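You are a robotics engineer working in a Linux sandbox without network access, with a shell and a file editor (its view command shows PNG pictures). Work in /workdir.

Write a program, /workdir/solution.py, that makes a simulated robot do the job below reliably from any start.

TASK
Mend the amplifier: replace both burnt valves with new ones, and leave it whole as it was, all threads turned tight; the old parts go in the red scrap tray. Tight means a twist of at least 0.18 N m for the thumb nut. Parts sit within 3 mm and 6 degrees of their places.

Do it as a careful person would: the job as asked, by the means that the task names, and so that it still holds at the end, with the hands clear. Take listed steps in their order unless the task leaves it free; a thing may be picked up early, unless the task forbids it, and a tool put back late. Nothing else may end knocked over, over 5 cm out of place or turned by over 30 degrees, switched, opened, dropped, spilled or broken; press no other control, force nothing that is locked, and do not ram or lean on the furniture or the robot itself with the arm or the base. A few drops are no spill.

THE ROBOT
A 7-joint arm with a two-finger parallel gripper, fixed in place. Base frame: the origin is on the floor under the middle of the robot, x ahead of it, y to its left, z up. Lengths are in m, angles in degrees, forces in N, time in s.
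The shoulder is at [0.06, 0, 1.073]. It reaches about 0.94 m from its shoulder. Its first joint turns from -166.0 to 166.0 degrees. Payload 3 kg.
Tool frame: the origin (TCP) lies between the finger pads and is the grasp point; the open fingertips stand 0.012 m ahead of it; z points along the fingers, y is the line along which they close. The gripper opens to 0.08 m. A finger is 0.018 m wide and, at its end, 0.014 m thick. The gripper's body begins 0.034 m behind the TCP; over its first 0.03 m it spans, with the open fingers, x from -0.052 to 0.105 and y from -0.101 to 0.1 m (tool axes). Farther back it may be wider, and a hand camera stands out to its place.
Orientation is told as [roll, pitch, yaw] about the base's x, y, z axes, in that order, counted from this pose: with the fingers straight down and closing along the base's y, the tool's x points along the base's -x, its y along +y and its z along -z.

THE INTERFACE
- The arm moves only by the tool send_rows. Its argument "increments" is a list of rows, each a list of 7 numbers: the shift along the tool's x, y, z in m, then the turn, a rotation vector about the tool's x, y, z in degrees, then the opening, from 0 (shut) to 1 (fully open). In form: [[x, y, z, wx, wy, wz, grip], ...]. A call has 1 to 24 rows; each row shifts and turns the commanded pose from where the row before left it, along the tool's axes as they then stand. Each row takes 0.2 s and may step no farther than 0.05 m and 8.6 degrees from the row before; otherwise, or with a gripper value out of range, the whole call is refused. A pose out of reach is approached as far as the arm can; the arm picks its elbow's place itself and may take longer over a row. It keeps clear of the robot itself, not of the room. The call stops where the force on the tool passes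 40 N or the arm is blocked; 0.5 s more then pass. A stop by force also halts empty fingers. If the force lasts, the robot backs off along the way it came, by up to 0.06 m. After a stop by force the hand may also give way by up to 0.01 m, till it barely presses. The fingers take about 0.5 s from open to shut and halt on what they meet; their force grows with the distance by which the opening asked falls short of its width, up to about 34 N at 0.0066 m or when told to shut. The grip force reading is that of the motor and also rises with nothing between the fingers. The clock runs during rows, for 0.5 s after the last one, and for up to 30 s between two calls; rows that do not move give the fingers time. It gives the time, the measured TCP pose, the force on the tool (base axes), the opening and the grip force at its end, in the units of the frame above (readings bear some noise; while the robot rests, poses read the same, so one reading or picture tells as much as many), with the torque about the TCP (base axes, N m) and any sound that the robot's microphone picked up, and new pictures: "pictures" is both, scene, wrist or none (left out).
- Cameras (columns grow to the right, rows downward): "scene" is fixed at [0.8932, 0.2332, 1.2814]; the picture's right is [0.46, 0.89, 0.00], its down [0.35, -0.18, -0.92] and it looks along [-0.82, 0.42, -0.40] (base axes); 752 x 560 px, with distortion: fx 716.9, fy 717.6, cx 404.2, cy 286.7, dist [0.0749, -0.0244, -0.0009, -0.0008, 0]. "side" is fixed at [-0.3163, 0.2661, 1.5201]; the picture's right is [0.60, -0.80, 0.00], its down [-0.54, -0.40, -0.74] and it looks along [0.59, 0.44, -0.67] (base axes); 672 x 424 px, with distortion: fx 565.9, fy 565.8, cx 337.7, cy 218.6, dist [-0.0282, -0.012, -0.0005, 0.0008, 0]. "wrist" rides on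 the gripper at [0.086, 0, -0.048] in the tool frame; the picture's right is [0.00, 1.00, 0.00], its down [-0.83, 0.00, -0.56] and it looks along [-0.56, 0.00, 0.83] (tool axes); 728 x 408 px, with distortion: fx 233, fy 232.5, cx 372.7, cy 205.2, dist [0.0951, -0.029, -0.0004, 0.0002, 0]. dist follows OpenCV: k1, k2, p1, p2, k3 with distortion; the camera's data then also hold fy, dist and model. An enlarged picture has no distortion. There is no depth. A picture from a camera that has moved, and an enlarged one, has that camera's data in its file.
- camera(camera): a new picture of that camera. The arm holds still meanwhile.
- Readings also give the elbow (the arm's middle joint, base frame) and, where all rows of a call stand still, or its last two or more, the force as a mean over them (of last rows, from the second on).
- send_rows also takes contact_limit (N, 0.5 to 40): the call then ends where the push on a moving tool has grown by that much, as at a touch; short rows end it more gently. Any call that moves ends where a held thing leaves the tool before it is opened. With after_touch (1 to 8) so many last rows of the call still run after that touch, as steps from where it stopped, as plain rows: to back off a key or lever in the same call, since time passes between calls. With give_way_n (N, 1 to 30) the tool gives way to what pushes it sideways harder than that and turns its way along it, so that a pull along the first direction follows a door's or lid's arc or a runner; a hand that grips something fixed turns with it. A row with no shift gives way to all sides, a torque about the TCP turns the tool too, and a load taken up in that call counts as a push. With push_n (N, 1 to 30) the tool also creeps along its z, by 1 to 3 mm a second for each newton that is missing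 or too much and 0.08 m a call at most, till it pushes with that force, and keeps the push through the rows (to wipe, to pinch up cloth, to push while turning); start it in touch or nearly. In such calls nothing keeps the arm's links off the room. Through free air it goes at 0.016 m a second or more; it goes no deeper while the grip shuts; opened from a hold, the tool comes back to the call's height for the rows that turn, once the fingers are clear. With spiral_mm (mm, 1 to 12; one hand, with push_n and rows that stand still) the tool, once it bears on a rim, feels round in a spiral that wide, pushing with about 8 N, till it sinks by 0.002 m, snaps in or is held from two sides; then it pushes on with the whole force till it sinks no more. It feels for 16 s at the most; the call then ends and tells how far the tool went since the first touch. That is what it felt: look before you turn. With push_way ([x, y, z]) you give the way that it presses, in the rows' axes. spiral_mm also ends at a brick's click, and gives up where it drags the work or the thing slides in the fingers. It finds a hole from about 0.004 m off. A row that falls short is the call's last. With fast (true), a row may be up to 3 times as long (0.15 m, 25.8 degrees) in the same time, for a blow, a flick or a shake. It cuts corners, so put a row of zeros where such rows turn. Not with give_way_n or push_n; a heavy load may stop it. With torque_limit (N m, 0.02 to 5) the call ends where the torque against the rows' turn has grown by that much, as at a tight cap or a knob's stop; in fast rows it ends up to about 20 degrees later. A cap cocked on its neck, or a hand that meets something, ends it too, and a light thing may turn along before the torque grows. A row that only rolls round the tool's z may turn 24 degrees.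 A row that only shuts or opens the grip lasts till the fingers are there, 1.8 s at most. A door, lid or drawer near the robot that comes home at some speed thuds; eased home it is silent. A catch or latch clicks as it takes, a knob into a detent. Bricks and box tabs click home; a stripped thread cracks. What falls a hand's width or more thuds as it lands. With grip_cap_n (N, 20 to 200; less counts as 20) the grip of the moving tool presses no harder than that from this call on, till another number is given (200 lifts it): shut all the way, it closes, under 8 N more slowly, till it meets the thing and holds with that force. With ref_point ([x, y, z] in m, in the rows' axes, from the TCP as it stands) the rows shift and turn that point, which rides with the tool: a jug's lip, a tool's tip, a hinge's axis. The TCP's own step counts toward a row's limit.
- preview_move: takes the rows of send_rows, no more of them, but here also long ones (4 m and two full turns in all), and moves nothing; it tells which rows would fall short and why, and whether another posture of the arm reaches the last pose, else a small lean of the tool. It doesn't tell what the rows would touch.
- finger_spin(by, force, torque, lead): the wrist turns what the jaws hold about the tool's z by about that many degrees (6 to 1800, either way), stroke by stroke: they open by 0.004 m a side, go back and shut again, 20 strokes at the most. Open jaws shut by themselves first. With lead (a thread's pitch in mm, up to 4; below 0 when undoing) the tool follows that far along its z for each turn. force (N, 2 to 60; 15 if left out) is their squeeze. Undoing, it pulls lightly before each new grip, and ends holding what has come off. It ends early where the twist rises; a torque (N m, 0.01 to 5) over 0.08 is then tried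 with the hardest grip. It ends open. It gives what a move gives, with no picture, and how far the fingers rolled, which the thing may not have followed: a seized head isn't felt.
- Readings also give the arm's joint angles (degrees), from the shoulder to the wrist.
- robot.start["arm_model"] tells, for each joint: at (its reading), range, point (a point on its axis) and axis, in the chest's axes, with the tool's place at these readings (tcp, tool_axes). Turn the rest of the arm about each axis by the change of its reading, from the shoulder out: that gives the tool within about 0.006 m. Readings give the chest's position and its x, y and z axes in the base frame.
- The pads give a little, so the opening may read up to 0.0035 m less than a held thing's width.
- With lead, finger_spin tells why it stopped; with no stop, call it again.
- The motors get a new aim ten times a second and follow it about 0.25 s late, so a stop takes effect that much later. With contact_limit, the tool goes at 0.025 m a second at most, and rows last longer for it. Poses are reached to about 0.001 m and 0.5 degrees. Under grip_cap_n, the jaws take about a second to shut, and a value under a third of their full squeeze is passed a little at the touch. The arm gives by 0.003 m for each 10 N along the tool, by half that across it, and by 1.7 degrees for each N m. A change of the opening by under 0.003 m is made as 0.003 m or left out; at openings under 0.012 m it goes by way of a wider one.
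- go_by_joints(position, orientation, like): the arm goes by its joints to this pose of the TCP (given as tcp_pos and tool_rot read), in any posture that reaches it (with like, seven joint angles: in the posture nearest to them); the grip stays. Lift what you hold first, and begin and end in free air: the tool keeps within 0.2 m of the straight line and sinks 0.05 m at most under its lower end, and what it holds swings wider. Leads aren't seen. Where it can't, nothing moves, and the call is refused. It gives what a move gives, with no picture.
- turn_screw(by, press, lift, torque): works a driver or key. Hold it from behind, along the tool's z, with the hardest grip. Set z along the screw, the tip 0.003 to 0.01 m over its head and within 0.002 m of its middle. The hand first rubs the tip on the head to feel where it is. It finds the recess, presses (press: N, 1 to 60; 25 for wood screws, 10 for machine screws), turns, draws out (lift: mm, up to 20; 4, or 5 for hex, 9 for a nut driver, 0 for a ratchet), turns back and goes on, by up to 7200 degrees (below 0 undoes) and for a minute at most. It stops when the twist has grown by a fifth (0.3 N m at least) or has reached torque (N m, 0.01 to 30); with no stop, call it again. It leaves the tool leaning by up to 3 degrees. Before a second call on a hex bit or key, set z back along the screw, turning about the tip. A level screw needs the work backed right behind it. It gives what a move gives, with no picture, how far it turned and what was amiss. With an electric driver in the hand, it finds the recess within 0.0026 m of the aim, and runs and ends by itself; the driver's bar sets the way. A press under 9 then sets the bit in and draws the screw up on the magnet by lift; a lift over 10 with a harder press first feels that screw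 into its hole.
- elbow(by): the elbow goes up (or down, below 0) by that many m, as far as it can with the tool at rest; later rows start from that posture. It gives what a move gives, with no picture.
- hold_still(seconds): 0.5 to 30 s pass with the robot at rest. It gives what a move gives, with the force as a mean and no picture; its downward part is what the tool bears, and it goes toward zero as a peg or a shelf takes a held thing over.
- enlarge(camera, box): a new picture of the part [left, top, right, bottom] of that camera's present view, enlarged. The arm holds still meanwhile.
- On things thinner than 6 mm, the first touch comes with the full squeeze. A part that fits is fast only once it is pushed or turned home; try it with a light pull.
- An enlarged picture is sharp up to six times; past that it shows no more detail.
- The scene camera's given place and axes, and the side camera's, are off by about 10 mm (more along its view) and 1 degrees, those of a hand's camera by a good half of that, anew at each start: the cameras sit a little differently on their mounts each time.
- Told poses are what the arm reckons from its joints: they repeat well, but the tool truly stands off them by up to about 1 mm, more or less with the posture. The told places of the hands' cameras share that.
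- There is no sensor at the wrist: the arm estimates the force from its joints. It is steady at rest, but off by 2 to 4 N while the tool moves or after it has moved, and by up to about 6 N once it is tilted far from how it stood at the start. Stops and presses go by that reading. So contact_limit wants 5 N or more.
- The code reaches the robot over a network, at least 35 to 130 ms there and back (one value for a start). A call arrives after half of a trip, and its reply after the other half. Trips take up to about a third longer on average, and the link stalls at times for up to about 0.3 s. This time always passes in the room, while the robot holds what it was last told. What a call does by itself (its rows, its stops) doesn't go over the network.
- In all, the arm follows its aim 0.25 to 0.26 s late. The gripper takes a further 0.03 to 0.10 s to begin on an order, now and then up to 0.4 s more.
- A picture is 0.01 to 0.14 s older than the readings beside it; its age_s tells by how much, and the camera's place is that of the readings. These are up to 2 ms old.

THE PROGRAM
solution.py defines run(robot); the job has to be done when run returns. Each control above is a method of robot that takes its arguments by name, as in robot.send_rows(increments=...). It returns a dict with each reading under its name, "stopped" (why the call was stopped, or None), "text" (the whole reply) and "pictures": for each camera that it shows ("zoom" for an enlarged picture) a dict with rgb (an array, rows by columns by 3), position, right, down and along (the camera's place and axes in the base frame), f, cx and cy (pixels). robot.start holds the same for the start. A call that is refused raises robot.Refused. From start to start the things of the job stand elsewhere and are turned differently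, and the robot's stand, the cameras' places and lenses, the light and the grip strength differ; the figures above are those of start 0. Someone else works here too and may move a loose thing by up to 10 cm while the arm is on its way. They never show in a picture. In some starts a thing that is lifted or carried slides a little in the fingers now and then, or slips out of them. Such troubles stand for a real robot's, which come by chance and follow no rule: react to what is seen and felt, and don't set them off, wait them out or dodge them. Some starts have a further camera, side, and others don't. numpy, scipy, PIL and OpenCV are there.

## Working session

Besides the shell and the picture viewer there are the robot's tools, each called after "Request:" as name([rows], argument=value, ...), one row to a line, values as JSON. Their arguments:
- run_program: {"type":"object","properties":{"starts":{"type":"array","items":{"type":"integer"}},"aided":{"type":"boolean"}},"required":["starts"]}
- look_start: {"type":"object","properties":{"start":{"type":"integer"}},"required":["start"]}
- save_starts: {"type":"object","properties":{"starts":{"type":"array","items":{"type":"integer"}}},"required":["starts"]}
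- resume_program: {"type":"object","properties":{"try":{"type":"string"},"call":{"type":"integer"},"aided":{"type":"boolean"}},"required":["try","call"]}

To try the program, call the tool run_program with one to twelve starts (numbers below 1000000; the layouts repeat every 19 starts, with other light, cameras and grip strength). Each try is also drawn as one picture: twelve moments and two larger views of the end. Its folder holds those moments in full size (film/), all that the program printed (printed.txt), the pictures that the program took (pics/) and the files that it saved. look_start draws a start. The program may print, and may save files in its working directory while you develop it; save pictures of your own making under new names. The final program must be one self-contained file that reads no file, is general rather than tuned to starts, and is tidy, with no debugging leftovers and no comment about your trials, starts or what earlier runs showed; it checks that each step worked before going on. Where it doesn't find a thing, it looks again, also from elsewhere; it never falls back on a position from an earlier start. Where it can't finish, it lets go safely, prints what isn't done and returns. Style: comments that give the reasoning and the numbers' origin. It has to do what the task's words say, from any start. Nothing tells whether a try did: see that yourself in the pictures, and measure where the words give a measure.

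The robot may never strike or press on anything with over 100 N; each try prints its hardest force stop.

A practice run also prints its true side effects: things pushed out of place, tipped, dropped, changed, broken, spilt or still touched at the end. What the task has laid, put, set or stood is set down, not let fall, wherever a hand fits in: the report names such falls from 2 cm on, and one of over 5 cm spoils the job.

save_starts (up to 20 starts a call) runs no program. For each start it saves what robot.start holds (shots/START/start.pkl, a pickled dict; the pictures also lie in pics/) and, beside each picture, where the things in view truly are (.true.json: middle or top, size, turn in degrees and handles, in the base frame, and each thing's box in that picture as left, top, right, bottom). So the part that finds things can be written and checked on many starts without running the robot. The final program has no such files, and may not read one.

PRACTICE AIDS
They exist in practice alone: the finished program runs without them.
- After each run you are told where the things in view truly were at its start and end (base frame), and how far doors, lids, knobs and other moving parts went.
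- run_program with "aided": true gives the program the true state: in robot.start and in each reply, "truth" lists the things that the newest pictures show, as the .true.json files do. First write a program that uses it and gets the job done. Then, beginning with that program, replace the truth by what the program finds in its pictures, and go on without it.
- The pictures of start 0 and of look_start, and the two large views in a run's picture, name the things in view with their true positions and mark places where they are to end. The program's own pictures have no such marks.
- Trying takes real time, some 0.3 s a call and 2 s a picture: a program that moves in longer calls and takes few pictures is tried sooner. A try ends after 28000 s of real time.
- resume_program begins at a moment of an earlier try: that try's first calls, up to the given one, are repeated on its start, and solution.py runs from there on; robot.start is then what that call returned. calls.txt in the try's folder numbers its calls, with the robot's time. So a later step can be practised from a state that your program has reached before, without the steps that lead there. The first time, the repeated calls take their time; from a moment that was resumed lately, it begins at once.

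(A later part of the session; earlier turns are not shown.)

```bash
cd /workdir/dev; mkdir -p v10; cp p*.py v10/; ls; wc -l p*.py; diff <(cat v9/p*.py) <(cat p*.py) | head -400
```

```text
base0.py
build.sh
dbg.py
dr
drop.py
drop2.py
e1.py
e10.py
e11.py
e2.py
e3.py
e4.py
e5.py
e6.py
e7.py
e8.py
e9.py
ed.py
final.py
layouts.pkl
lg
lib.py
logpics.py
main.py
mis
mk
mk19.py
mock.py
moved.py
offline.py
p10_geom.py
p15_shapes.py
p20_arm.py
p25_hand.py
p30_vision.py
p40_things.py
p50_motion.py
p60_plan.py
p70_find.py
p80_handle.py
p85_job.py
pv
replug.py
sheet.py
slide.py
slips.py
t1.py
t10.py
t100.py
t101.py
t11.py
t110.py
t111.py
t112.py
t113.py
t114.py
t115.py
t116.py
t12.py
t120.py
t121.py
t122.py
t123.py
t124.py
t13.py
t14.py
t15.py
t16.py
t17.py
t18.py
t19.py
t2.py
t20.py
t21.py
t22.py
t23.py
t24.py
t25.py
t26.py
t27.py
t3.py
t30.py
t31.py
t32.py
t33.py
t4.py
t40.py
t41.py
t42.py
t43.py
t44.py
t5.py
t50.py
t51.py
t52.py
t53.py
t54.py
t55.py
t6.py
t60.py
t61.py
t62.py
t63.py
t64.py
t7.py
t70.py
t71.py
t72.py
t8.py
t80.py
t81.py
t82.py
t83.py
t84.py
t85.py
t86.py
t87.py
t88.py
t89.py
t9.py
t90.py
t91.py
t92.py
t93.py
t94.py
t95.py
t96.py
t97.py
t98.py
t99.py
tape.py
tmp_main.py
tq.py
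util.py
v1
v10
v2
v3
v4
v5
v6
v7
v8
v9
   103 p10_geom.py
    76 p15_shapes.py
   156 p20_arm.py
    41 p25_hand.py
   273 p30_vision.py
   409 p40_things.py
   278 p50_motion.py
   194 p60_plan.py
   407 p70_find.py
   178 p80_handle.py
   554 p85_job.py
  2669 total
370c370
< LINK_RADIUS = 0.062
---
> LINK_RADIUS, FLANGE_RADIUS = 0.062, 0.050
685,687c685,691
<     return [box(pose, [-DECK_HALF, DECK_FRONT, 0], [DECK_HALF, DECK_BACK, DECK]),
<             box(pose, [-0.125, -0.056, 0.010], [0.045, DECK_FRONT, 0.040]),         # knobs
<             box(pose, [-0.131, 0.074, DECK], [-0.068, 0.102, 0.106]),               # transformers: core, bells
---
>     knobs = [box(pose, [x - 0.011, DECK_FRONT - proud, 0.022], [x + 0.011, DECK_FRONT, 0.044])
>              for x, proud in ((-0.122, 0.005), (-0.070, 0.016), (-0.018, 0.016), (0.034, 0.016))]
>     return [box(pose, [-DECK_HALF, DECK_FRONT, 0], [DECK_HALF, DECK_BACK, DECK]), *knobs, *deck_solids(pose)]
> 
> 
> def deck_solids(pose):
>     return [box(pose, [-0.131, 0.074, DECK], [-0.068, 0.102, 0.106]),               # transformers: core, bells
1118c1122
<         return nearest(solids, links).min(1) - LINK_RADIUS
---
>         return (nearest(solids, links) - ([LINK_RADIUS] * 10 + [FLANGE_RADIUS])).min(1)
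1431,1432c1435,1438
<         touches += [Grasp(chain((point, rot_z(yaw)), (-lowest, R)), 0.0, 0.0, abs(angle) / 15)
<                     for yaw in range(0, 360, 30)]
---
>         # Flat, they can also touch with just 4 mm of their width, and so keep off what is beside the thing.
>         for aside in (0.0,) if angle else (0.0, -0.005, 0.005):
>             touches += [Grasp(chain((point, rot_z(yaw)), ([aside, 0, 0] - lowest, R)), 0.0, 0.0,
>                               abs(angle) / 15 + 200 * abs(aside)) for yaw in range(0, 360, 30)]
1581a1588,1591
>     def on_holder(self, point):
>         x, y, z = local(self.scene.poses["holder"], point) if "holder" in self.scene.poses else np.zeros(3)
>         return abs(x) < HOLDER_HALF[0] and abs(y) < HOLDER_HALF[1] and z > HOLDER_HEIGHT
> 
1736c1746,1747
<         if "holder" in self.scene.poses:        # its shaded side and its holes would pass for the black base
---
>         if "holder" in self.scene.poses and not self.on_holder(middle("new", pose)):
>             # Its shaded side and its holes would pass for the black base.
1783c1794
<         return nearest(amp_solids(self.scene.poses["amp"])[2:], place(pose, SKINS[kind(name)])).min() < -0.005
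---
>         return nearest(deck_solids(self.scene.poses["amp"]), place(pose, SKINS[kind(name)])).min() < -0.005
1806a1818
>         borne = {0.0: lambda point: self.scene.inboard(point) > 0, HOLDER_HEIGHT: self.on_holder, DECK: self.on_deck}
1811c1823
<                      and (self.on_deck(middle(name, pose)) if height else self.scene.inboard(pose[0]) > 0)]
---
>                      and borne[height](middle(name, pose))]
1827c1839
<             heights = [0.0] if name in ("tray", "holder") else [0.0, DECK]
---
>             heights = [0.0] if name in ("tray", "holder") else [0.0, HOLDER_HEIGHT, DECK]
2028a2041,2043
>     def held_from_above(self):
>         return self.in_hand[1][2, 2] < -0.75
> 
2034c2049
<         if not is_valve(self.held) or self.in_hand[1][2, 2] > -0.75:
---
>         if not (is_valve(self.held) and self.held_from_above()):
2199c2214,2215
<             if self.held in NEW and self.refusals < 3:
---
>             # Held from the side, it may have slid unseen; after one refusal it is laid down and taken anew.
>             if self.held in NEW and self.refusals < (3 if self.held_from_above() else 1):
2223c2239
<         loose += ["holder"] if len(self.vacant(self.holes())) == 2 else []
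---
>         loose += [] if any(self.on_holder(middle(name, self.scene.poses[name])) for name in loose) else ["holder"]
```

```bash
cd /workdir/dev; cat mk; cat t120.py | head -80; (./mk mock.py 0 1 2 3 4 5 6 7 8 9 10 11 12 13 14 15 16 17 18 > /tmp/mock_all.txt 2>&1 &); sleep 1; cat p70_find.py
```

```text
#!/bin/bash
# mk SCRIPT args... : run on two cores, args dealt alternately
export OMP_NUM_THREADS=1 OPENBLAS_NUM_THREADS=1; s=$1; shift; a=(); b=(); k=0
for x in "$@"; do if ((k++%2)); then b+=($x); else a+=($x); fi; done
python3 $s "${a[@]}" > /tmp/m0.txt 2>&1 & python3 $s "${b[@]}" > /tmp/m1.txt 2>&1; wait; cat /tmp/m0.txt /tmp/m1.txt
from lib import *
import json
def loadrun(run,true,cal):
    d=glob.glob(f'/workdir/runs/{run}*')[0]+'/pics/'
    def pic(n):
        f=glob.glob(d+'%03d_*.png'%n)[0]; j=json.load(open(f[:-4]+'.json')); j['rgb']=cv2.imread(f)[...,::-1].copy(); return j
    mount=np.zeros(6)
    amp,share=fit([View(pic(n),mount) for n in cal],whole_amp_outlines,true,[0.02,0.02,0.0005,0.03,0.03,5],[0.014,0.01,0.006,0.003,0.002,0.0015,0.001],assembled_solids(true),True)
    print('cal',share)
    return amp,lambda n,gains=1.0:View(pic(n),mount,gains)
if __name__=='__main__':
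    amp,V=loadrun('052_start628',(np.array([0.562,0.477,0.74]),rot_z(-45)),[int(os.path.basename(f)[:3]) for f in sorted(glob.glob('/workdir/runs/052_start628/pics/*zoom.png'))[:6]])
    zs=[int(os.path.basename(f)[:3]) for f in sorted(glob.glob('/workdir/runs/052_start628/pics/*zoom.png'))[:6]]
    rows=[]
    for n,y in ((282,-0.038),(282,-0.047),(282,-0.054),(zs[3],-0.038),(zs[3],-0.047),(zs[3],-0.054)):
        v=V(n); x,z=np.meshgrid(np.arange(-0.15,0.08,0.0002),np.arange(0.055,0,-0.0002))
        im=np.uint8(v.read(v.project(place(amp,np.stack([x,np.full_like(x,y),z],-1))))[0]).copy()
        for k in range(-150,80,10): cv2.line(im,((k+150)*5,0),((k+150)*5,12),(255,0,0),1); cv2.putText(im,str(k),((k+150)*5-10,24),0,0.35,(255,0,0),1)
        for k in range(10,55,10): cv2.line(im,(0,(55-k)*5),(1150,(55-k)*5),(0,200,255),1)
        rows.append(im)
    v=V(zs[1]); top=np.uint8(v.read(v.project(plane(amp,(-0.15,0.08),(-0.075,-0.02),0.027,0.0002)))[0])[::-1].copy()
    for k in range(-70,-20,10): cv2.line(top,(0,(-20-k)*5),(1150,(-20-k)*5),(0,200,255),1); cv2.putText(top,str(k),(2,(-20-k)*5),0,0.4,(255,0,0),1)
    util.save('/workdir/pics/a.png',np.vstack([r[:275,:1150] for r in (rows[0],rows[1],rows[3],rows[4],top)]))


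# ---------------------------------------------------------------------------------------------
# Finding the things on the bench, and finding them again.
# ---------------------------------------------------------------------------------------------

NEW, OLD = ("new 0", "new 1"), ("old 0", "old 1")
# The least pattern score and outline share that are taken for the thing itself.
CONVINCING = dict(amp=(0.3, 0.45), bar=(0.4, 0.45), nut=(0.3, 0.62), tray=(0.45, 0.5), holder=(0.8, 0.45),
                  card=(0.5, 0.6), new=(0.3, 0.5), old=(0.3, 0.4))
RADIUS = dict(amp=0.13, tray=0.125, holder=0.085, bar=0.07, nut=0.03, new=0.06, old=0.06)   # that a picture needs
THREAD = 0.006          # the nut rests on the thread's start this much above its seat


def is_valve(name):
    return kind(name) in ("new", "old")


def standing(pose):
    return pose[1][2, 2] > 0.7


def middle(name, pose):
    return place(pose, [0, 0, 0.029 if is_valve(name) else DECK if name == "amp" else 0.008])


def footing(name, pose):
    """The point under a thing's middle on the level that it rests on."""
    return np.append(middle(name, pose)[:2], place(pose, SKINS[kind(name)])[:, 2].min())


def same_seat(a, b):
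    """Whether two upright poses are on one pin or in one hole."""
    return standing(a) and np.linalg.norm((a[0] - b[0])[:2]) < 0.006 and abs(a[0][2] - b[0][2]) < 0.012


def most_convincing(fits):
    return max(fits, key=lambda pose_and_share: pose_and_share[1])


class Finder(Planner):
    misses = ()             # where the jaws have shut on nothing; twice outweighs what a picture shows

    def amp(self, x=0.0, y=0.0, z=0.0):
        return place(self.scene.poses["amp"], [x, y, z])

    def front(self):
        """The azimuth that the amplifier's front panel faces."""
        return heading(-self.scene.poses["amp"][1][:, 1])

    def on_bench(self, x, y):
        return place(self.scene.frame, [x, y, 0.0])

    def on_deck(self, point):
        x, y, z = local(self.scene.poses["amp"], point)
        return abs(x) < DECK_HALF and DECK_FRONT < y < DECK_BACK and z > DECK - 0.005

    def on_holder(self, point):
        x, y, z = local(self.scene.poses["holder"], point) if "holder" in self.scene.poses else np.zeros(3)
        return abs(x) < HOLDER_HALF[0] and abs(y) < HOLDER_HALF[1] and z > HOLDER_HEIGHT

    def in_tray(self, point):
        return "tray" in self.scene.poses and np.all(np.abs(local(self.scene.poses["tray"], point)[:2]) < TRAY_HALF)

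    def sockets(self):
        """A valve's poses in the sockets: its mark faces the red arrow in front."""
        return [(self.amp(x, 0, SOCKET_TOP), rot_z(self.front())) for x in SOCKET_X]

    def holes(self):
        return [lifted(self.scene.poses["holder"], HOLDER_HEIGHT, x) for x in HOLE_X]

    def vacant(self, seats, but=None):
        valves = [pose for name, pose in self.scene.poses.items() if is_valve(name) and name != but]
        return [seat for seat in seats if all(np.linalg.norm(pose[0] - seat[0]) > 0.015 for pose in valves)]

    def seats(self, name):
        """The places on the amplifier that hold a part."""
        if is_valve(name):
            return self.sockets()
        heights = dict(bar=POST_TOP, nut=NUT_SEAT)
        return [lifted(self.scene.poses["amp"], heights[name])] if name in heights else []

    def mounted(self, name):
        return name in self.scene.poses and any(same_seat(self.scene.poses[name], seat) for seat in self.seats(name))

    # The amplifier

    def find_amp(self):
        """Look down on the benches, first where the fixed cameras show the red tray, then all round."""
        pictures = self.robot.start["pictures"]
        trays = [spot_tray(View(pictures[camera])) for camera in pictures if camera != "wrist"]
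        azimuths = [self.kin.azimuth(tray) + 15 for tray in trays if tray is not None]
        azimuths += [*np.arange(azimuths[-1] + 40 if azimuths else self.kin.azimuth(self.p), 141, 40),
                     *range(120, -141, -40)]
        doubtful = []
        for azimuth in azimuths:
            # From 0.4 m over the bench, the wide hand camera takes in all of it.
            out = self.kin.shoulder + 0.45 * direction(azimuth)
            with contextlib.suppress(NoRoom):
                self.travel(np.append(out[:2], BENCH_GUESS + 0.41), down(azimuth))
            view = self.picture()
            tray = spot_tray(view)
            if tray is not None:
                score, amp = spot_amp(view, tray, self.kin.shoulder)
                say('amp?', azimuth, score)
                if score < 0.6:
                    doubtful.append((score, amp, view, tray))
                elif self.calibrate(amp):
                    return view, tray
        for score, amp, view, tray in sorted(doubtful, key=lambda sight: -sight[0])[:2]:
            if score > CONVINCING["bar"][0] and self.calibrate(amp):
                return view, tray
        raise GiveUp("the amplifier was not found")

    def set_amp(self, amp):
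        amp = amp[0], rot_z(heading(amp[1][:, 0]))
        self.scene.bench, self.scene.frame = amp[0][2], amp
        self.scene.poses.update(amp=amp, bar=lifted(amp, POST_TOP), nut=lifted(amp, NUT_SEAT))
        self.scene.poses.update(zip(OLD, self.sockets()))
        self.scene.poses["card"] = self.amp(0.42, 0.14), amp[1]         # till it is measured: a wide one

    def calibrate(self, rough):
        """Measure the amplifier from six sides, which also tells how the hand camera sits on its mount."""
        self.set_amp(rough)
        views = []
        for side, elevation, distance, lean in ((0, 75, 0.36, -20), (0, 85, 0.2, 0), (-80, 60, 0.2, 0),
                                                (0, 45, 0.18, 25), (80, 60, 0.2, 0), (170, 80, 0.22, 0)):
            yaw = self.front() + 180 + side
            views.append(self.look(self.amp(0, -0.005, 0.10), 0.075, distance, yaw + 180, elevation,
                                   yaw=yaw, lean=lean * np.cross(-UP, direction(yaw))))

        def adjust(amp, z_doubt):
            """Fit the outlines; nine tenths of them find their edge when the fit has settled."""
            for _ in range(3):
                pose, share = fit(views, whole_amp_outlines, amp, [0.02, 0.02, z_doubt, 0.03, 0.03, 5],
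                                  [0.008, 0.005, 0.003, 0.002, 0.0015, 0.001], assembled_solids(amp), calibrate=True)
                say('calibrate', pose[0], heading(pose[1][:, 0]), share, self.mount)
                self.set_amp(pose)
                if share > 0.8:
                    break
                amp = self.scene.frame
            return share > 0.7

        if adjust(sight_on_nut(views, rough), 0.005):
            # The pictures hardly tell the amplifier's height from the camera's; a touch on the nut does.
            top = self.feel_top(self.amp(z=NUT_SEAT + NUT_HEIGHT), 0.018)
            if top is not None and adjust(lifted(self.scene.frame, top - self.amp(z=NUT_SEAT + NUT_HEIGHT)[2]), 0.0001):
                # The grey deck is lit as the parts are, so it tells the cast better than the fingers did.
                self.gains *= views[0].balance(plane(self.scene.frame, (-0.11, 0.11), (-0.015, 0.04), DECK, 0.004))
                say("gains", self.gains)
                return True
        self.mount[:], self.scene = 0, Scene()
        return False

    def move_amp(self, pose):
        """Take a new pose for the amplifier, and for all that rides on it."""
        level = np.append(pose[0][:2], self.scene.bench), rot_z(heading(pose[1][:, 0]))
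        change = chain(level, inverse(self.scene.poses["amp"]))
        for name in [name for name, old in self.scene.poses.items() if name == "amp" or self.on_deck(old[0])]:
            self.scene.poses[name] = chain(change, self.scene.poses[name])

    def find_amp_again(self):
        for side in (None, 0, 60, -60):
            if side is not None:
                score, pose = spot("amp", self.wide_view(self.amp(), side), self.ground(self.amp()), 0.12)[0]
                if score < CONVINCING["amp"][0]:
                    continue
                self.move_amp(pose)
            last = self.scene.poses["amp"]
            views = self.close_views("amp", last)
            # The red arrows give the rough place; the deck's edge alone is easily taken for the panel's lower one.
            starts = [last] + [spot("amp", view, self.ground(last[0]), 0.03)[0][1] for view in views]
            pose, share = most_convincing(self.measure("amp", views, start, rough=False) for start in starts)
            say('amp again', share, 1000 * (pose[0] - self.amp()), rotvec(pose[1] @ self.scene.poses["amp"][1].T))
            if share > CONVINCING["amp"][1]:
                # A smaller change is within this measurement's error; the first one was finer.
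                moved = np.linalg.norm(place(pose, [0.05, 0, 0]) - self.amp(0.05)) > 0.0015
                return self.move_amp(pose) if moved else None
        raise GiveUp("the amplifier was not found again")

    # Loose things

    def measure(self, name, views, pose, rough=True):
        """A resting thing's pose and the share of its outlines that the views confirm.

        A rough pose may be 15 mm and 20 degrees off, any other 3 mm and 3 degrees.
        """
        outlines, solids = LOOKS[kind(name)][4], self.scene.solids(name, "bench", "clutter")
        if self.held:
            solids += SOLIDS[kind(self.held)](self.held_pose())
        if is_valve(name):
            return self.measure_valve(views, pose, solids, rough)
        if name == "nut" and rough:
            return self.measure_nut(views, pose, solids)
        pose = hunt(views, outlines, pose, [0.005, 0.005, 0, 0, 0, 4], solids) if rough else pose
        yaw_doubt = 0.01 if name == "nut" and abs(pose[1][2, 2]) > 0.9 else 5
        return fit(views, outlines, pose, [0.01, 0.01, 0.0004, 0.05, 0.05, yaw_doubt], [0.003, 0.0015, 0.001], solids)

    def measure_nut(self, views, pose, solids):
        """On the stud it may be at any height; after a fall it may lie on its head or side, or lean."""
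        if same_seat(pose, *self.seats("nut")):
            trials = [(pose, [0.001, 0.001, 0.004, 0, 0, 0])]
        else:
            level = footing("nut", pose)
            trials = [(resting("nut", level, R), [0.005, 0.005, 0, 0, 0, 0]) for R in (np.eye(3), rot_y(180))]
            trials += [(resting("nut", level, rot_z(yaw) @ rot_y(tilt)), [0.005, 0.005, 0, 0, 0, 20])
                       for yaw in range(0, 360, 60) for tilt in (NUT_LEAN, 90)]
        return most_convincing(fit(views, nut_outlines, hunt(views, nut_outlines, pose, spread, solids),
                                   np.maximum(np.divide(spread, 3), [0.002, 0.002, 0.0003, 0.05, 0.05, 0.01]),
                                   [0.002, 0.0015, 0.001], solids) for pose, spread in trials)

    def measure_valve(self, views, pose, solids, rough):
        if standing(pose):
            pose = hunt(views, upright_outlines, pose, [0.003, 0.003, 0, 0, 0, 0], solids) if rough else pose
            return fit(views, upright_outlines, pose, [0.002, 0.002, 0.0003, 0.1, 0.1, 0.01], [0.0015, 0.001], solids)
        if "holder" in self.scene.poses and not self.on_holder(middle("new", pose)):
            # Its shaded side and its holes would pass for the black base.
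            views = [view.without([place(self.scene.poses["holder"], SKINS["holder"])], 0.0005) for view in views]
        reaches = [0.002, 0.0015, 0.001]
        if not rough:
            return fit(views, valve_outlines, pose, [0.001, 0.001, 0.0002, 0.1, 0.1, 1], reaches, solids)
        base, floor, found = place(pose, [0, 0, BASE_HEIGHT / 2]), footing("new", pose)[2], []
        # The base looks alike from either end; the dome and the spigot tell which way the valve points.
        for yaw in heading(pose[1][:, 2]) + np.array([0, 180]):
            level = np.append((base + 0.019 * direction(yaw))[:2], floor)
            # On its base and its thinner glass a valve dips by 2 degrees; with its pins on the holder, by 11.
            for dip, doubt in ((2, 0.0), (11, 0.08)):
                pose = resting("new", level, rot_z(yaw) @ rot_y(90 + dip))
                pose = hunt(views, valve_outlines, pose, [0.006, 0.006, 0, 0, 0, 10], solids)
                pose, share = fit(views, valve_outlines, pose, [0.002, 0.002, 0.0004, 0.3, 0.3, 3], reaches, solids)
                ends = fit(views, end_outlines, pose, [0.0005] * 3 + [0.3] * 3, reaches[1:], solids)[1]
                # A valve's ends confirm at least 0.4 of their outlines, other black things about 0.2.
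                found.append(((pose, min(share, ends + 0.25) - doubt), share + ends - 2 * doubt))
                yaw = heading(pose[1][:, 2])
        return most_convincing(found)[0]

    def close_views(self, name, pose):
        if is_valve(name) and not standing(pose):
            pins = heading(-pose[1][:, 2])
            sides = [(pins, 88), (pins - 50, 60), (pins + 50, 60)]
        else:
            sides = [(self.front(), 55 if is_valve(name) else 80), (self.front() + 45, 55)]
        radius = RADIUS[kind(name)]
        return [self.look(middle(name, pose), radius, 0.12 + radius, *side) for side in sides]

    def examine(self, name, pose, views=None):
        """Look closely at a place. If the thing is there, the scene takes its measured pose."""
        self.scene.poses[name] = pose
        pose, share = self.measure(name, views or self.close_views(name, pose), pose)
        del self.scene.poses[name]
        say('examine', name, share, 1000 * local(self.scene.frame, middle(name, pose)), wrap(heading(pose[1][:, 2 if is_valve(name) and not standing(pose) else 0]) - self.front() - 90))
        refuted = sum(np.linalg.norm(middle(name, pose) - point) < 0.008 for point in self.misses) > 1
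        if share > CONVINCING[kind(name)][1] and not refuted and not self.impossible(name, pose):
            self.scene.poses[name] = pose
        return name in self.scene.poses

    def impossible(self, name, pose):
        """Whether its twin lies there, or it would be inside the amplifier, whose black parts can pass for a valve."""
        twins = [middle(name, there) for other, there in self.scene.poses.items() if kind(other) == kind(name)]
        if any(np.linalg.norm(middle(name, pose) - twin) < 0.02 for twin in twins):
            return True
        if kind(name) not in SKINS or any(same_seat(pose, seat) for seat in self.seats(name)):
            return False
        return nearest(deck_solids(self.scene.poses["amp"]), place(pose, SKINS[kind(name)])).min() < -0.005

    def confirm(self, name):
        """One picture from where the hand is: is the thing still in its place? A loose one's is trimmed."""
        pose = self.scene.poses[name]
        now, share = self.measure(name, [self.picture(middle(name, pose), RADIUS[kind(name)])], pose, rough=False)
        say('confirm', name, share, 1000 * (middle(name, now) - middle(name, pose)), rotvec(now[1] @ pose[1].T)[2])
        if name == "amp" or self.mounted(name):
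            return share > 0.25 and np.linalg.norm(now[0] - pose[0]) < 0.0035
        if share > 0.3:
            self.scene.poses[name] = now
        return share > 0.3

    def ground(self, point, height=0.0):
        return np.append(point[:2], self.scene.bench + height), self.scene.frame[1]

    def wide_view(self, centre, side=0.0):
        return self.look(self.ground(centre)[0], 0.19, 0.33, self.front() + side, 80)

    def pick_out(self, name, view, centre, half, heights=(0.0,), strictness=1.0):
        """Find a thing in a wide view: on each level, the likeliest places are looked at closely till one is it."""
        self.scene.poses.pop(name, None)
        solids = self.scene.solids("bench", "clutter")
        views = [view] if name in ("tray", "card") else None        # large enough to be measured from afar
        borne = {0.0: lambda point: self.scene.inboard(point) > 0, HOLDER_HEIGHT: self.on_holder, DECK: self.on_deck}
        for height in heights:
            spots = [pose for score, pose in spot(kind(name), view, self.ground(centre, height), half, solids, count=6)
                     if score < 0.2 or say('spot', name, score, 1000 * local(self.scene.frame, middle(name, pose))) is None  #DEV
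                     if score > strictness * CONVINCING[kind(name)][0] and not self.impossible(name, pose)
                     and borne[height](middle(name, pose))]
            for p, R in spots[:2 if height else 3]:
                if self.examine(name, (p + TRAY_FLOOR * UP * self.in_tray(middle(name, (p, R))), R), views):
                    return True
        return False

    def find(self, name, near):
        """Search the seats and the bench round a place, then all over, then less choosily from another side."""
        self.scene.poses.pop(name, None)
        seats = self.vacant(self.sockets() + self.holes()) if is_valve(name) else self.seats(name)

        def on_a_seat(low, high):
            return any(self.examine(name, lifted(seat, THREAD * (name == "nut"))) for seat in seats
                       if low <= np.linalg.norm((seat[0] - near)[:2]) < high)

        def on_a_level(centre, side=0, strictness=1.0):
            heights = [0.0] if name in ("tray", "holder") else [0.0, HOLDER_HEIGHT, DECK]
            return self.pick_out(name, self.wide_view(centre, side), centre, 0.15, heights, strictness)

        centres = self.on_bench(0.29, -0.01), self.on_bench(0.0, -0.12), self.on_bench(0.0, 0.08)
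        if not (on_a_seat(0.0, 0.03) or on_a_level(near) or on_a_seat(0.03, np.inf) or any(map(on_a_level, centres))
                or any(on_a_level(centre, 120, 0.6) for centre in (near, *centres))):
            raise GiveUp(f"{name} was not found")

    def find_again(self, name, last):
        """Look for a thing where it was last, and if it isn't there, round about."""
        if name == "tray" or kind(name) == "old" and self.in_tray(middle(name, last)):
            return self.check_tray([old for old in OLD if old == name or self.scrapped(old)])
        if name == "amp" or self.mounted(name):
            self.find_amp_again()
        if name in ("amp", "card") or name in self.scene.poses and self.examine(name, self.scene.poses[name]):
            return
        self.find(name, middle(name, last))
        # The bar and the holder look alike either way round; the lesser turn is the likelier one.
        p, R = self.scene.poses[name]
        if name in ("bar", "holder") and R[:, 0] @ last[1][:, 0] < 0:
            self.scene.poses[name] = p, R @ rot_z(180)

    def scrapped(self, name):
        return name in self.scene.poses and self.in_tray(middle(name, self.scene.poses[name]))

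    def check_tray(self, names):
        """These old valves should lie in the tray; any that it lacks is searched for."""
        count, poses = self.count_scrap()
        tray = self.scene.poses["tray"]
        poses += [resting("old", place(tray, [0, 0, TRAY_FLOOR]), tray[1] @ LYING)] * 2     # if they lie askew
        for k, name in enumerate(names):
            self.scene.poses[name] = poses[k]
            if count < k + 0.55:
                self.find(name, tray[0])

    def count_scrap(self):
        """Look into the tray. Returns how many valves' worth of its red is covered, and their poses."""
        for _ in range(3):
            last = self.scene.poses["tray"]
            view = self.look(last[0], RADIUS["tray"], 0.24, self.front(), 88)
            if self.examine("tray", last, [view]):
                floor = lifted(self.scene.poses["tray"], TRAY_FLOOR)
                x, y = np.subtract(TRAY_HALF, TRAY_WALL + 0.002)
                colours = Colours(*view.read_plane(plane(floor, (-x, x), (-y, y), BASE_RADIUS, 0.001)))
                count = np.sum(colours.seen & (colours.red < 0.5)) / 2100       # mm2 of a lying valve
                spots = spot("old", view, floor, TRAY_HALF, count=2)
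                say('scrap', count, [round(float(score), 2) for score, _ in spots])
                return count, [pose for score, pose in spots if score > CONVINCING["old"][0] and self.in_tray(pose[0])]
            self.find("tray", last[0])
        raise GiveUp("the tray does not stay in its place")

    def find_standing(self, names):
        """See whether new valves that are not yet found stand in the holder."""
        views = self.close_views("holder", self.scene.poses["holder"])
        for hole in self.vacant(self.holes()):
            missing = [name for name in names if name not in self.scene.poses]
            if missing:
                self.examine(missing[0], hole, views)
        return all(name in self.scene.poses for name in names)

    def survey(self):
        overview, tray = self.find_amp()
        wide_card, corner = self.scene.poses["card"], self.amp(0.29, 0.16)
        if not self.pick_out("card", self.wide_view(corner), corner, (0.2, 0.05)):
            self.scene.poses["card"] = wide_card
        right = self.wide_view(self.amp(0.29, -0.01))
        for name, centre, half in (("tray", tray, 0.06), ("holder", self.amp(0.29, 0.03), 0.12)):
            if not self.pick_out(name, right, centre, half):
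                self.find(name, centre)
        self.find_standing(NEW)
        front = self.wide_view(self.amp(0.0, -0.12))
        for name in NEW:
            if not (name in self.scene.poses or self.pick_out(name, right, self.amp(0.29, 0.03), 0.13)
                    or self.pick_out(name, front, self.amp(0, -0.12), (0.2, 0.08))):
                self.find(name, self.amp(0.36, 0.08))
        self.scene.edge, clutter = map_bench([overview, right, front], self.scene.frame, self.scene.solids("bench"))
        self.scene.clutter = [clutter]

    def locate_mark(self, name):
        """Go round a standing valve till its mark shows; its pose is then turned to face that way."""
        pose = self.scene.poses[name]
        unseen, tried = np.ones(360, bool), []
        for _ in range(5):
            # Next comes the side with the most that is still unseen, and that was not tried yet.
            gain = ndimage.uniform_filter1d(unseen.astype(float), 110, mode="wrap")
            azimuths = np.arange(360) + heading(pose[1][:, 0])
            gain -= 0.001 * np.abs(wrap(azimuths - self.front())) + sum(np.abs(wrap(azimuths - a)) < 25 for a in tried)
            tried.append(azimuths[np.argmax(gain)])
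            view = self.look(place(pose, [0, 0, 0.014]), 0.035, 0.15, tried[-1], 48)
            now, share = self.measure(name, [view], pose)
            clear = find_mark(view, now, self.scene.solids(name, "bench", "clutter"))
            say('mark', share, np.nanmax(np.append(clear, -9)), np.argmax(np.nan_to_num(clear)), int(np.isfinite(clear).sum()), 1000 * local(self.scene.frame, now[0]))
            if share < 0.35:
                raise Mishap(name, "it does not stand where it did")
            unseen &= np.isnan(clear)
            if np.any(clear > 0.2):
                self.scene.poses[name] = now[0], now[1] @ rot_z(np.nanargmax(clear))
                return True
        return False
```

```bash
cd /workdir/dev; ls /workdir/runs/052_start618*/pics | grep png | awk 'NR>=215' | head -60; cat /workdir/runs/052_start618*/printed.txt | tail; python3 sheet.py 052_start618 237 238 239 240 241 242 243 244 245 246 247 248; cat sheet.py; cat lib.py
```

```text
holder: new 1 does not go into it
Giving up: new 1 was not found.
Not done: new 1 is not plugged in; the bar is not on; the nut is not back on tight
import sys,glob,cv2,numpy as np
d=glob.glob(f'/workdir/runs/{sys.argv[1]}*')[0]; ims=[]
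for n in sys.argv[2:]:
    im=cv2.imread(glob.glob(f'{d}/pics/{int(n):03d}_*.png')[0]); im=cv2.resize(im,(520,292)); cv2.putText(im,n,(5,20),0,0.7,(0,255,255),2); ims.append(im)
while len(ims)%3: ims.append(ims[0]*0)
cv2.imwrite('/workdir/pics/a.png',np.vstack([np.hstack(ims[k:k+3]) for k in range(0,len(ims),3)]))
import glob
exec(''.join(open(f).read() for f in sorted(glob.glob('/workdir/dev/p[0-8][0-9]_*.py'))))
import util, pickle, time, sys
def read_tape(path):
    import pickle
    out=[]
    with open(glob.glob(f'/workdir/runs/{path}*/tape.pkl')[0],'rb') as f:
        while True:
            try: out.append(pickle.load(f))
            except EOFError: return out
def tool_pose(r): return np.array(r['tcp_pos']),Rotation.from_euler('xyz',r['tool_rot'],degrees=True).as_matrix()@FINGERS_DOWN
def tape_views(tape,mount):
    out={}
    for n,(name,k,r) in enumerate(tape):
        if n and 'tcp_pos' in r and name not in('camera','enlarge'): last=r
        if name in('camera','enlarge'):
            pic=list(r['pictures'].values())[0]
            out[n]=View(pic,mount).without(list(place(tool_pose(last),finger_points(last['opening']))),0.003)
    return out
def tape_truth(tape):
    out={}
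    for name,k,r in tape:
        for t in r.get('truth') or []:
            out.setdefault(t['name'],[])
            if not any(u.get('centre')==t.get('centre') for u in out[t['name']]): out[t['name']].append({k:v for k,v in t.items() if k!='box'})
    return out
def overlay(view,pose,outlines,solids=(),reach=None,scale=1,im=None):
    if im is None:
        im=view.picture['rgb'].copy(); im[view.open==0]=im[view.open==0]//2+[0,0,60]
        im=cv2.resize(im,None,fx=scale,fy=scale,interpolation=cv2.INTER_CUBIC)
    for loop,*_ in outlines(local(pose,view.pose()[0])):
        pts=place(pose,subdivide(loop,0.002)); pts=pts[view.sees(pts,solids)]
        for u,v in (view.project(pts)+0.5)*scale-0.5:
            if 0<=u<im.shape[1]-1 and 0<=v<im.shape[0]-1: im[int(round(v)),int(round(u))]=(0,255,255)
    if reach:
        p,n,e,w=find_edges(view,pose,outlines,reach,solids,0.0)
        for (u,v),ww in zip((e+0.5)*scale-0.5,w):
            if ww>0.2 and 0<=u<im.shape[1]-1 and 0<=v<im.shape[0]-1: im[int(round(v)),int(round(u))]=(0,255,0)
    return im
import os
def calibrated(run):
    tape=read_tape(run); mount=np.zeros(6); V=list(tape_views(tape,mount).values()); T=tape_truth(tape)
    b=T['retainer bar'][0]; true=(np.array(b['centre'])-0.134*UP,rot_z(b['yaw']))
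    fn=f'/tmp/cal_{run}.pkl'
    if os.path.exists(fn): amp,m=pickle.load(open(fn,'rb')); mount+=m
    else:
        amp,share=fit(V[1:7],whole_amp_outlines,true,[0.02,0.02,0.02,0.03,0.03,5],[0.014,0.01,0.006,0.003,0.002,0.0015,0.001],assembled_solids(true),True)
        pickle.dump((amp,mount),open(fn,'wb'))
    return tape,V,T,amp
RUNS=['012_start%d'%i for i in (20,21,22,23,24,26,31,33,37)]+['011_start32']
def crop_overlay(view,pose,outlines,solids=(),half=0.06,W=360,centre=None,reach=None):
    c=place(pose,[0,0,0.029]) if centre is None else centre
    s=W/2/(half*view.scale(c)); im=overlay(view,pose,outlines,solids,reach,scale=s)
    u,v=((view.project(c)+0.5)*s).astype(int); u=int(np.clip(u,0,im.shape[1]));v=int(np.clip(v,0,im.shape[0]))
    return np.pad(im,((W//2,W//2),(W//2,W//2),(0,0)))[v:v+W,u:u+W]
def layout(i,clutter=True):
    P=pickle.load(open('/workdir/dev/layouts.pkl','rb'))[i]
    class R: start=pickle.load(open(f'/workdir/shots/{i}/start.pkl','rb'))
    m=Handler(R); m.scene.poses=P; amp=P['amp']
    if clutter:
        m.scene.clutter=[box(amp,[0.425,-0.2,0],[1.0,0.14,0.04]),box(amp,[-1,-0.22,0],[-0.19,0.4,0.04])]; m.scene.edge=-0.22
    return m
def draw_scene(m,extra=(),xr=(-0.2,0.5),yr=(-0.25,0.22),cell=0.001,z=0.016,text=''):
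    amp=m.scene.poses['amp']; pts=plane(amp,xr,yr,z,cell); im=np.full(pts.shape[:2]+(3,),235,np.uint8)
    for s in m.scene.clutter: im[s(pts)<0]=(170,170,200)
    col=dict(amp=(120,120,120),tray=(220,40,40),holder=(200,150,80),card=(200,200,150),new=(30,30,120),old=(100,60,0),bar=(120,60,40),nut=(220,200,0))
    for n,p in m.scene.poses.items():
        im[nearest(SOLIDS[kind(n)](p),pts)<0]=col[kind(n)]
        if kind(n) in('new','old'): im[nearest(SOLIDS[kind(n)](p),pts+0.05*UP)<0]=(0,160,255)
    r=np.linalg.norm((pts-m.kin.shoulder)[...,:2],axis=-1); im[np.abs(r-0.80)<cell/2]=(0,180,0)
    for points,c in extra:
        for x,y,_ in local(amp,points): cv2.circle(im,(int((x-xr[0])/cell),int((y-yr[0])/cell)),1,c,-1)
    im=im[::-1].copy(); cv2.putText(im,text,(4,18),0,0.6,(0,0,0),2); return im
_H={'np':np}; exec(open('/workdir/dev/tape.py').read().split('RESUME=None')[0],_H)
def say(*a,**k):
    print(*[np.round(x,4).tolist() if isinstance(x,(np.ndarray,np.floating,float)) else x for x in a])
VERBOSE=False
_H['_LOGFILE']='/tmp/replay_log.txt'
def replay(run,upto=10**6):
    return _H['Tape'](None,read_tape(run),upto,None)
def pics(run,ns,W=520,cols=3,fn='/workdir/pics/a.png'):
    tape=read_tape(run); ims=[]
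    for n in ns:
        n=next(k for k in range(n,len(tape)) if tape[k][2].get("pictures")); rgb=list(tape[n][2]["pictures"].values())[0]["rgb"]; im=cv2.resize(rgb,(W,int(W*rgb.shape[0]/rgb.shape[1])),interpolation=cv2.INTER_AREA)
        cv2.putText(im,str(n),(4,18),0,0.6,(0,255,255),2); ims.append(im)
    util.save(fn,util.tile(ims,cols))Traceback (most recent call last):
  File "/workdir/dev/sheet.py", line 4, in <module>
    im=cv2.imread(glob.glob(f'{d}/pics/{int(n):03d}_*.png')[0]); im=cv2.resize(im,(520,292)); cv2.putText(im,n,(5,20),0,0.7,(0,255,255),2); ims.append(im)
                  ~~~~~~~~~~~~~~~~~~~~~~~~~~~~~~~~~~~~~~~~~^^^
IndexError: list index out of range
```

View /workdir/pics/a.png

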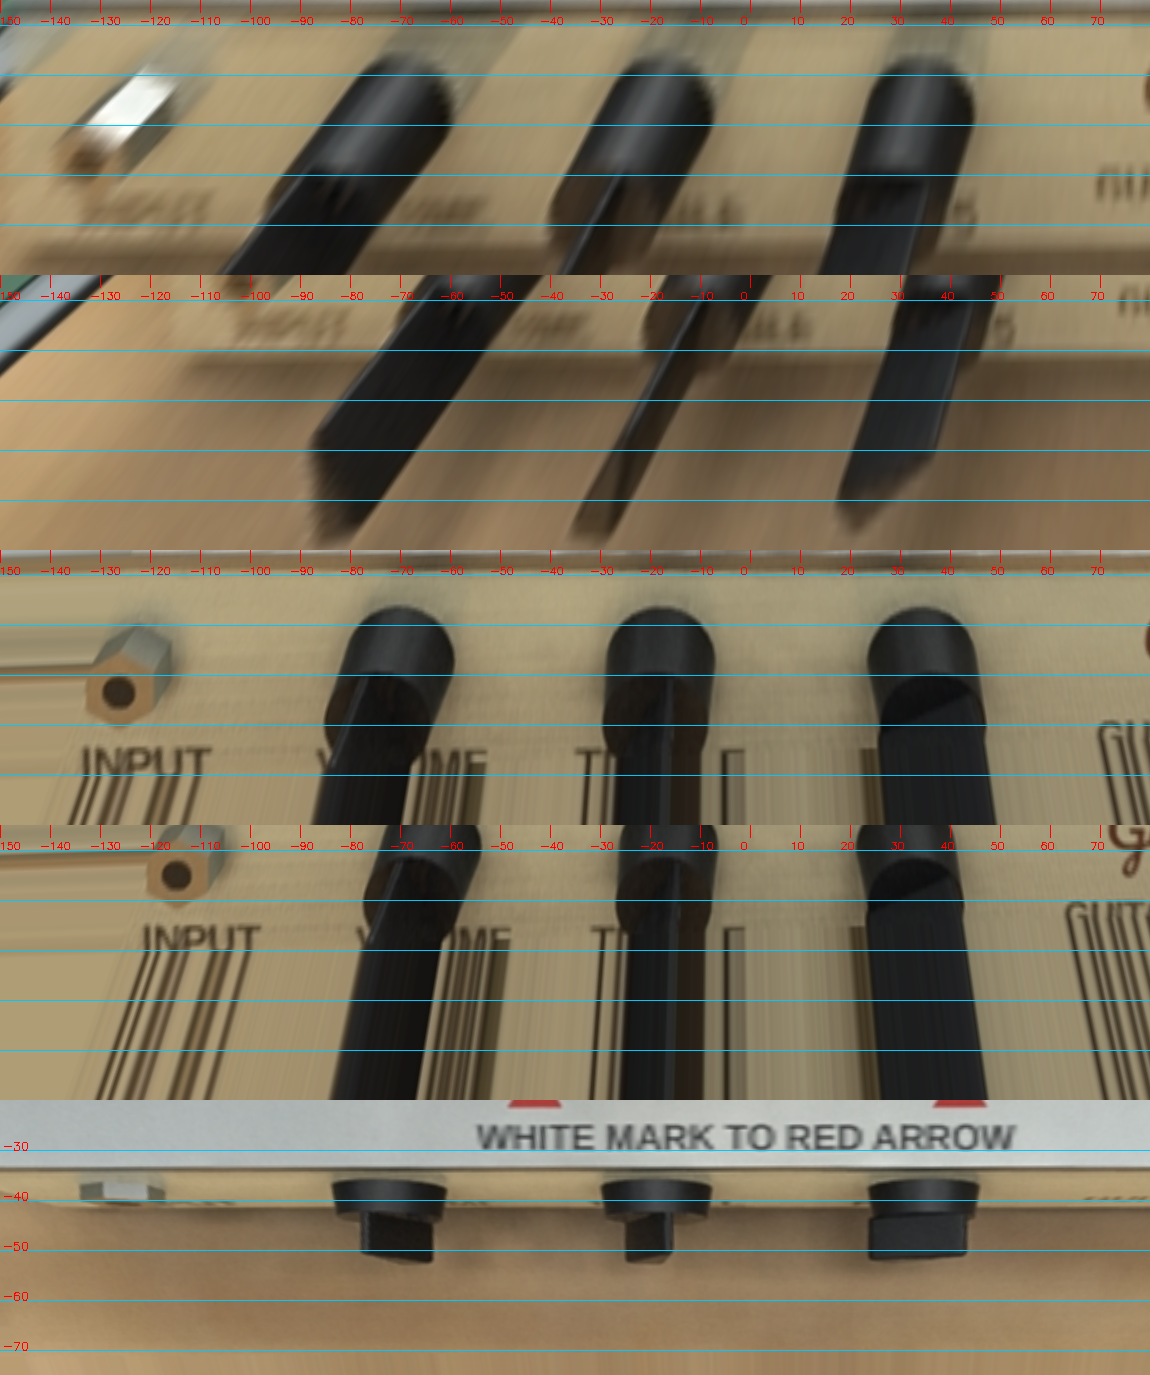

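```bash
cd /workdir/dev; ls /workdir/runs/052_start618*/pics | grep png | tail -32 | tr '\n' ' '; N=$(ls /workdir/runs/052_start618*/pics | grep png | cut -c1-3 | awk '$1>=222' | head -15); python3 sheet.py 052_start618 $N; grep -n "valve\|holder" /workdir/runs/052_start618*/*.txt | grep -v calls.txt | tail -20
```

```text
271_zoom.png 274_zoom.png 276_zoom.png 278_zoom.png 280_zoom.png 282_zoom.png 285_zoom.png 288_zoom.png 290_zoom.png 292_zoom.png 294_zoom.png 296_zoom.png 298_zoom.png 300_zoom.png 302_zoom.png 304_zoom.png 306_zoom.png 310_zoom.png 312_zoom.png 314_zoom.png 316_zoom.png 318_zoom.png 320_zoom.png 323_zoom.png 325_zoom.png 327_zoom.png 329_zoom.png 332_zoom.png 334_zoom.png 336_zoom.png 338_zoom.png 341_zoom.png /workdir/runs/052_start618/printed.txt:1:holder: new 1 does not go into it
```

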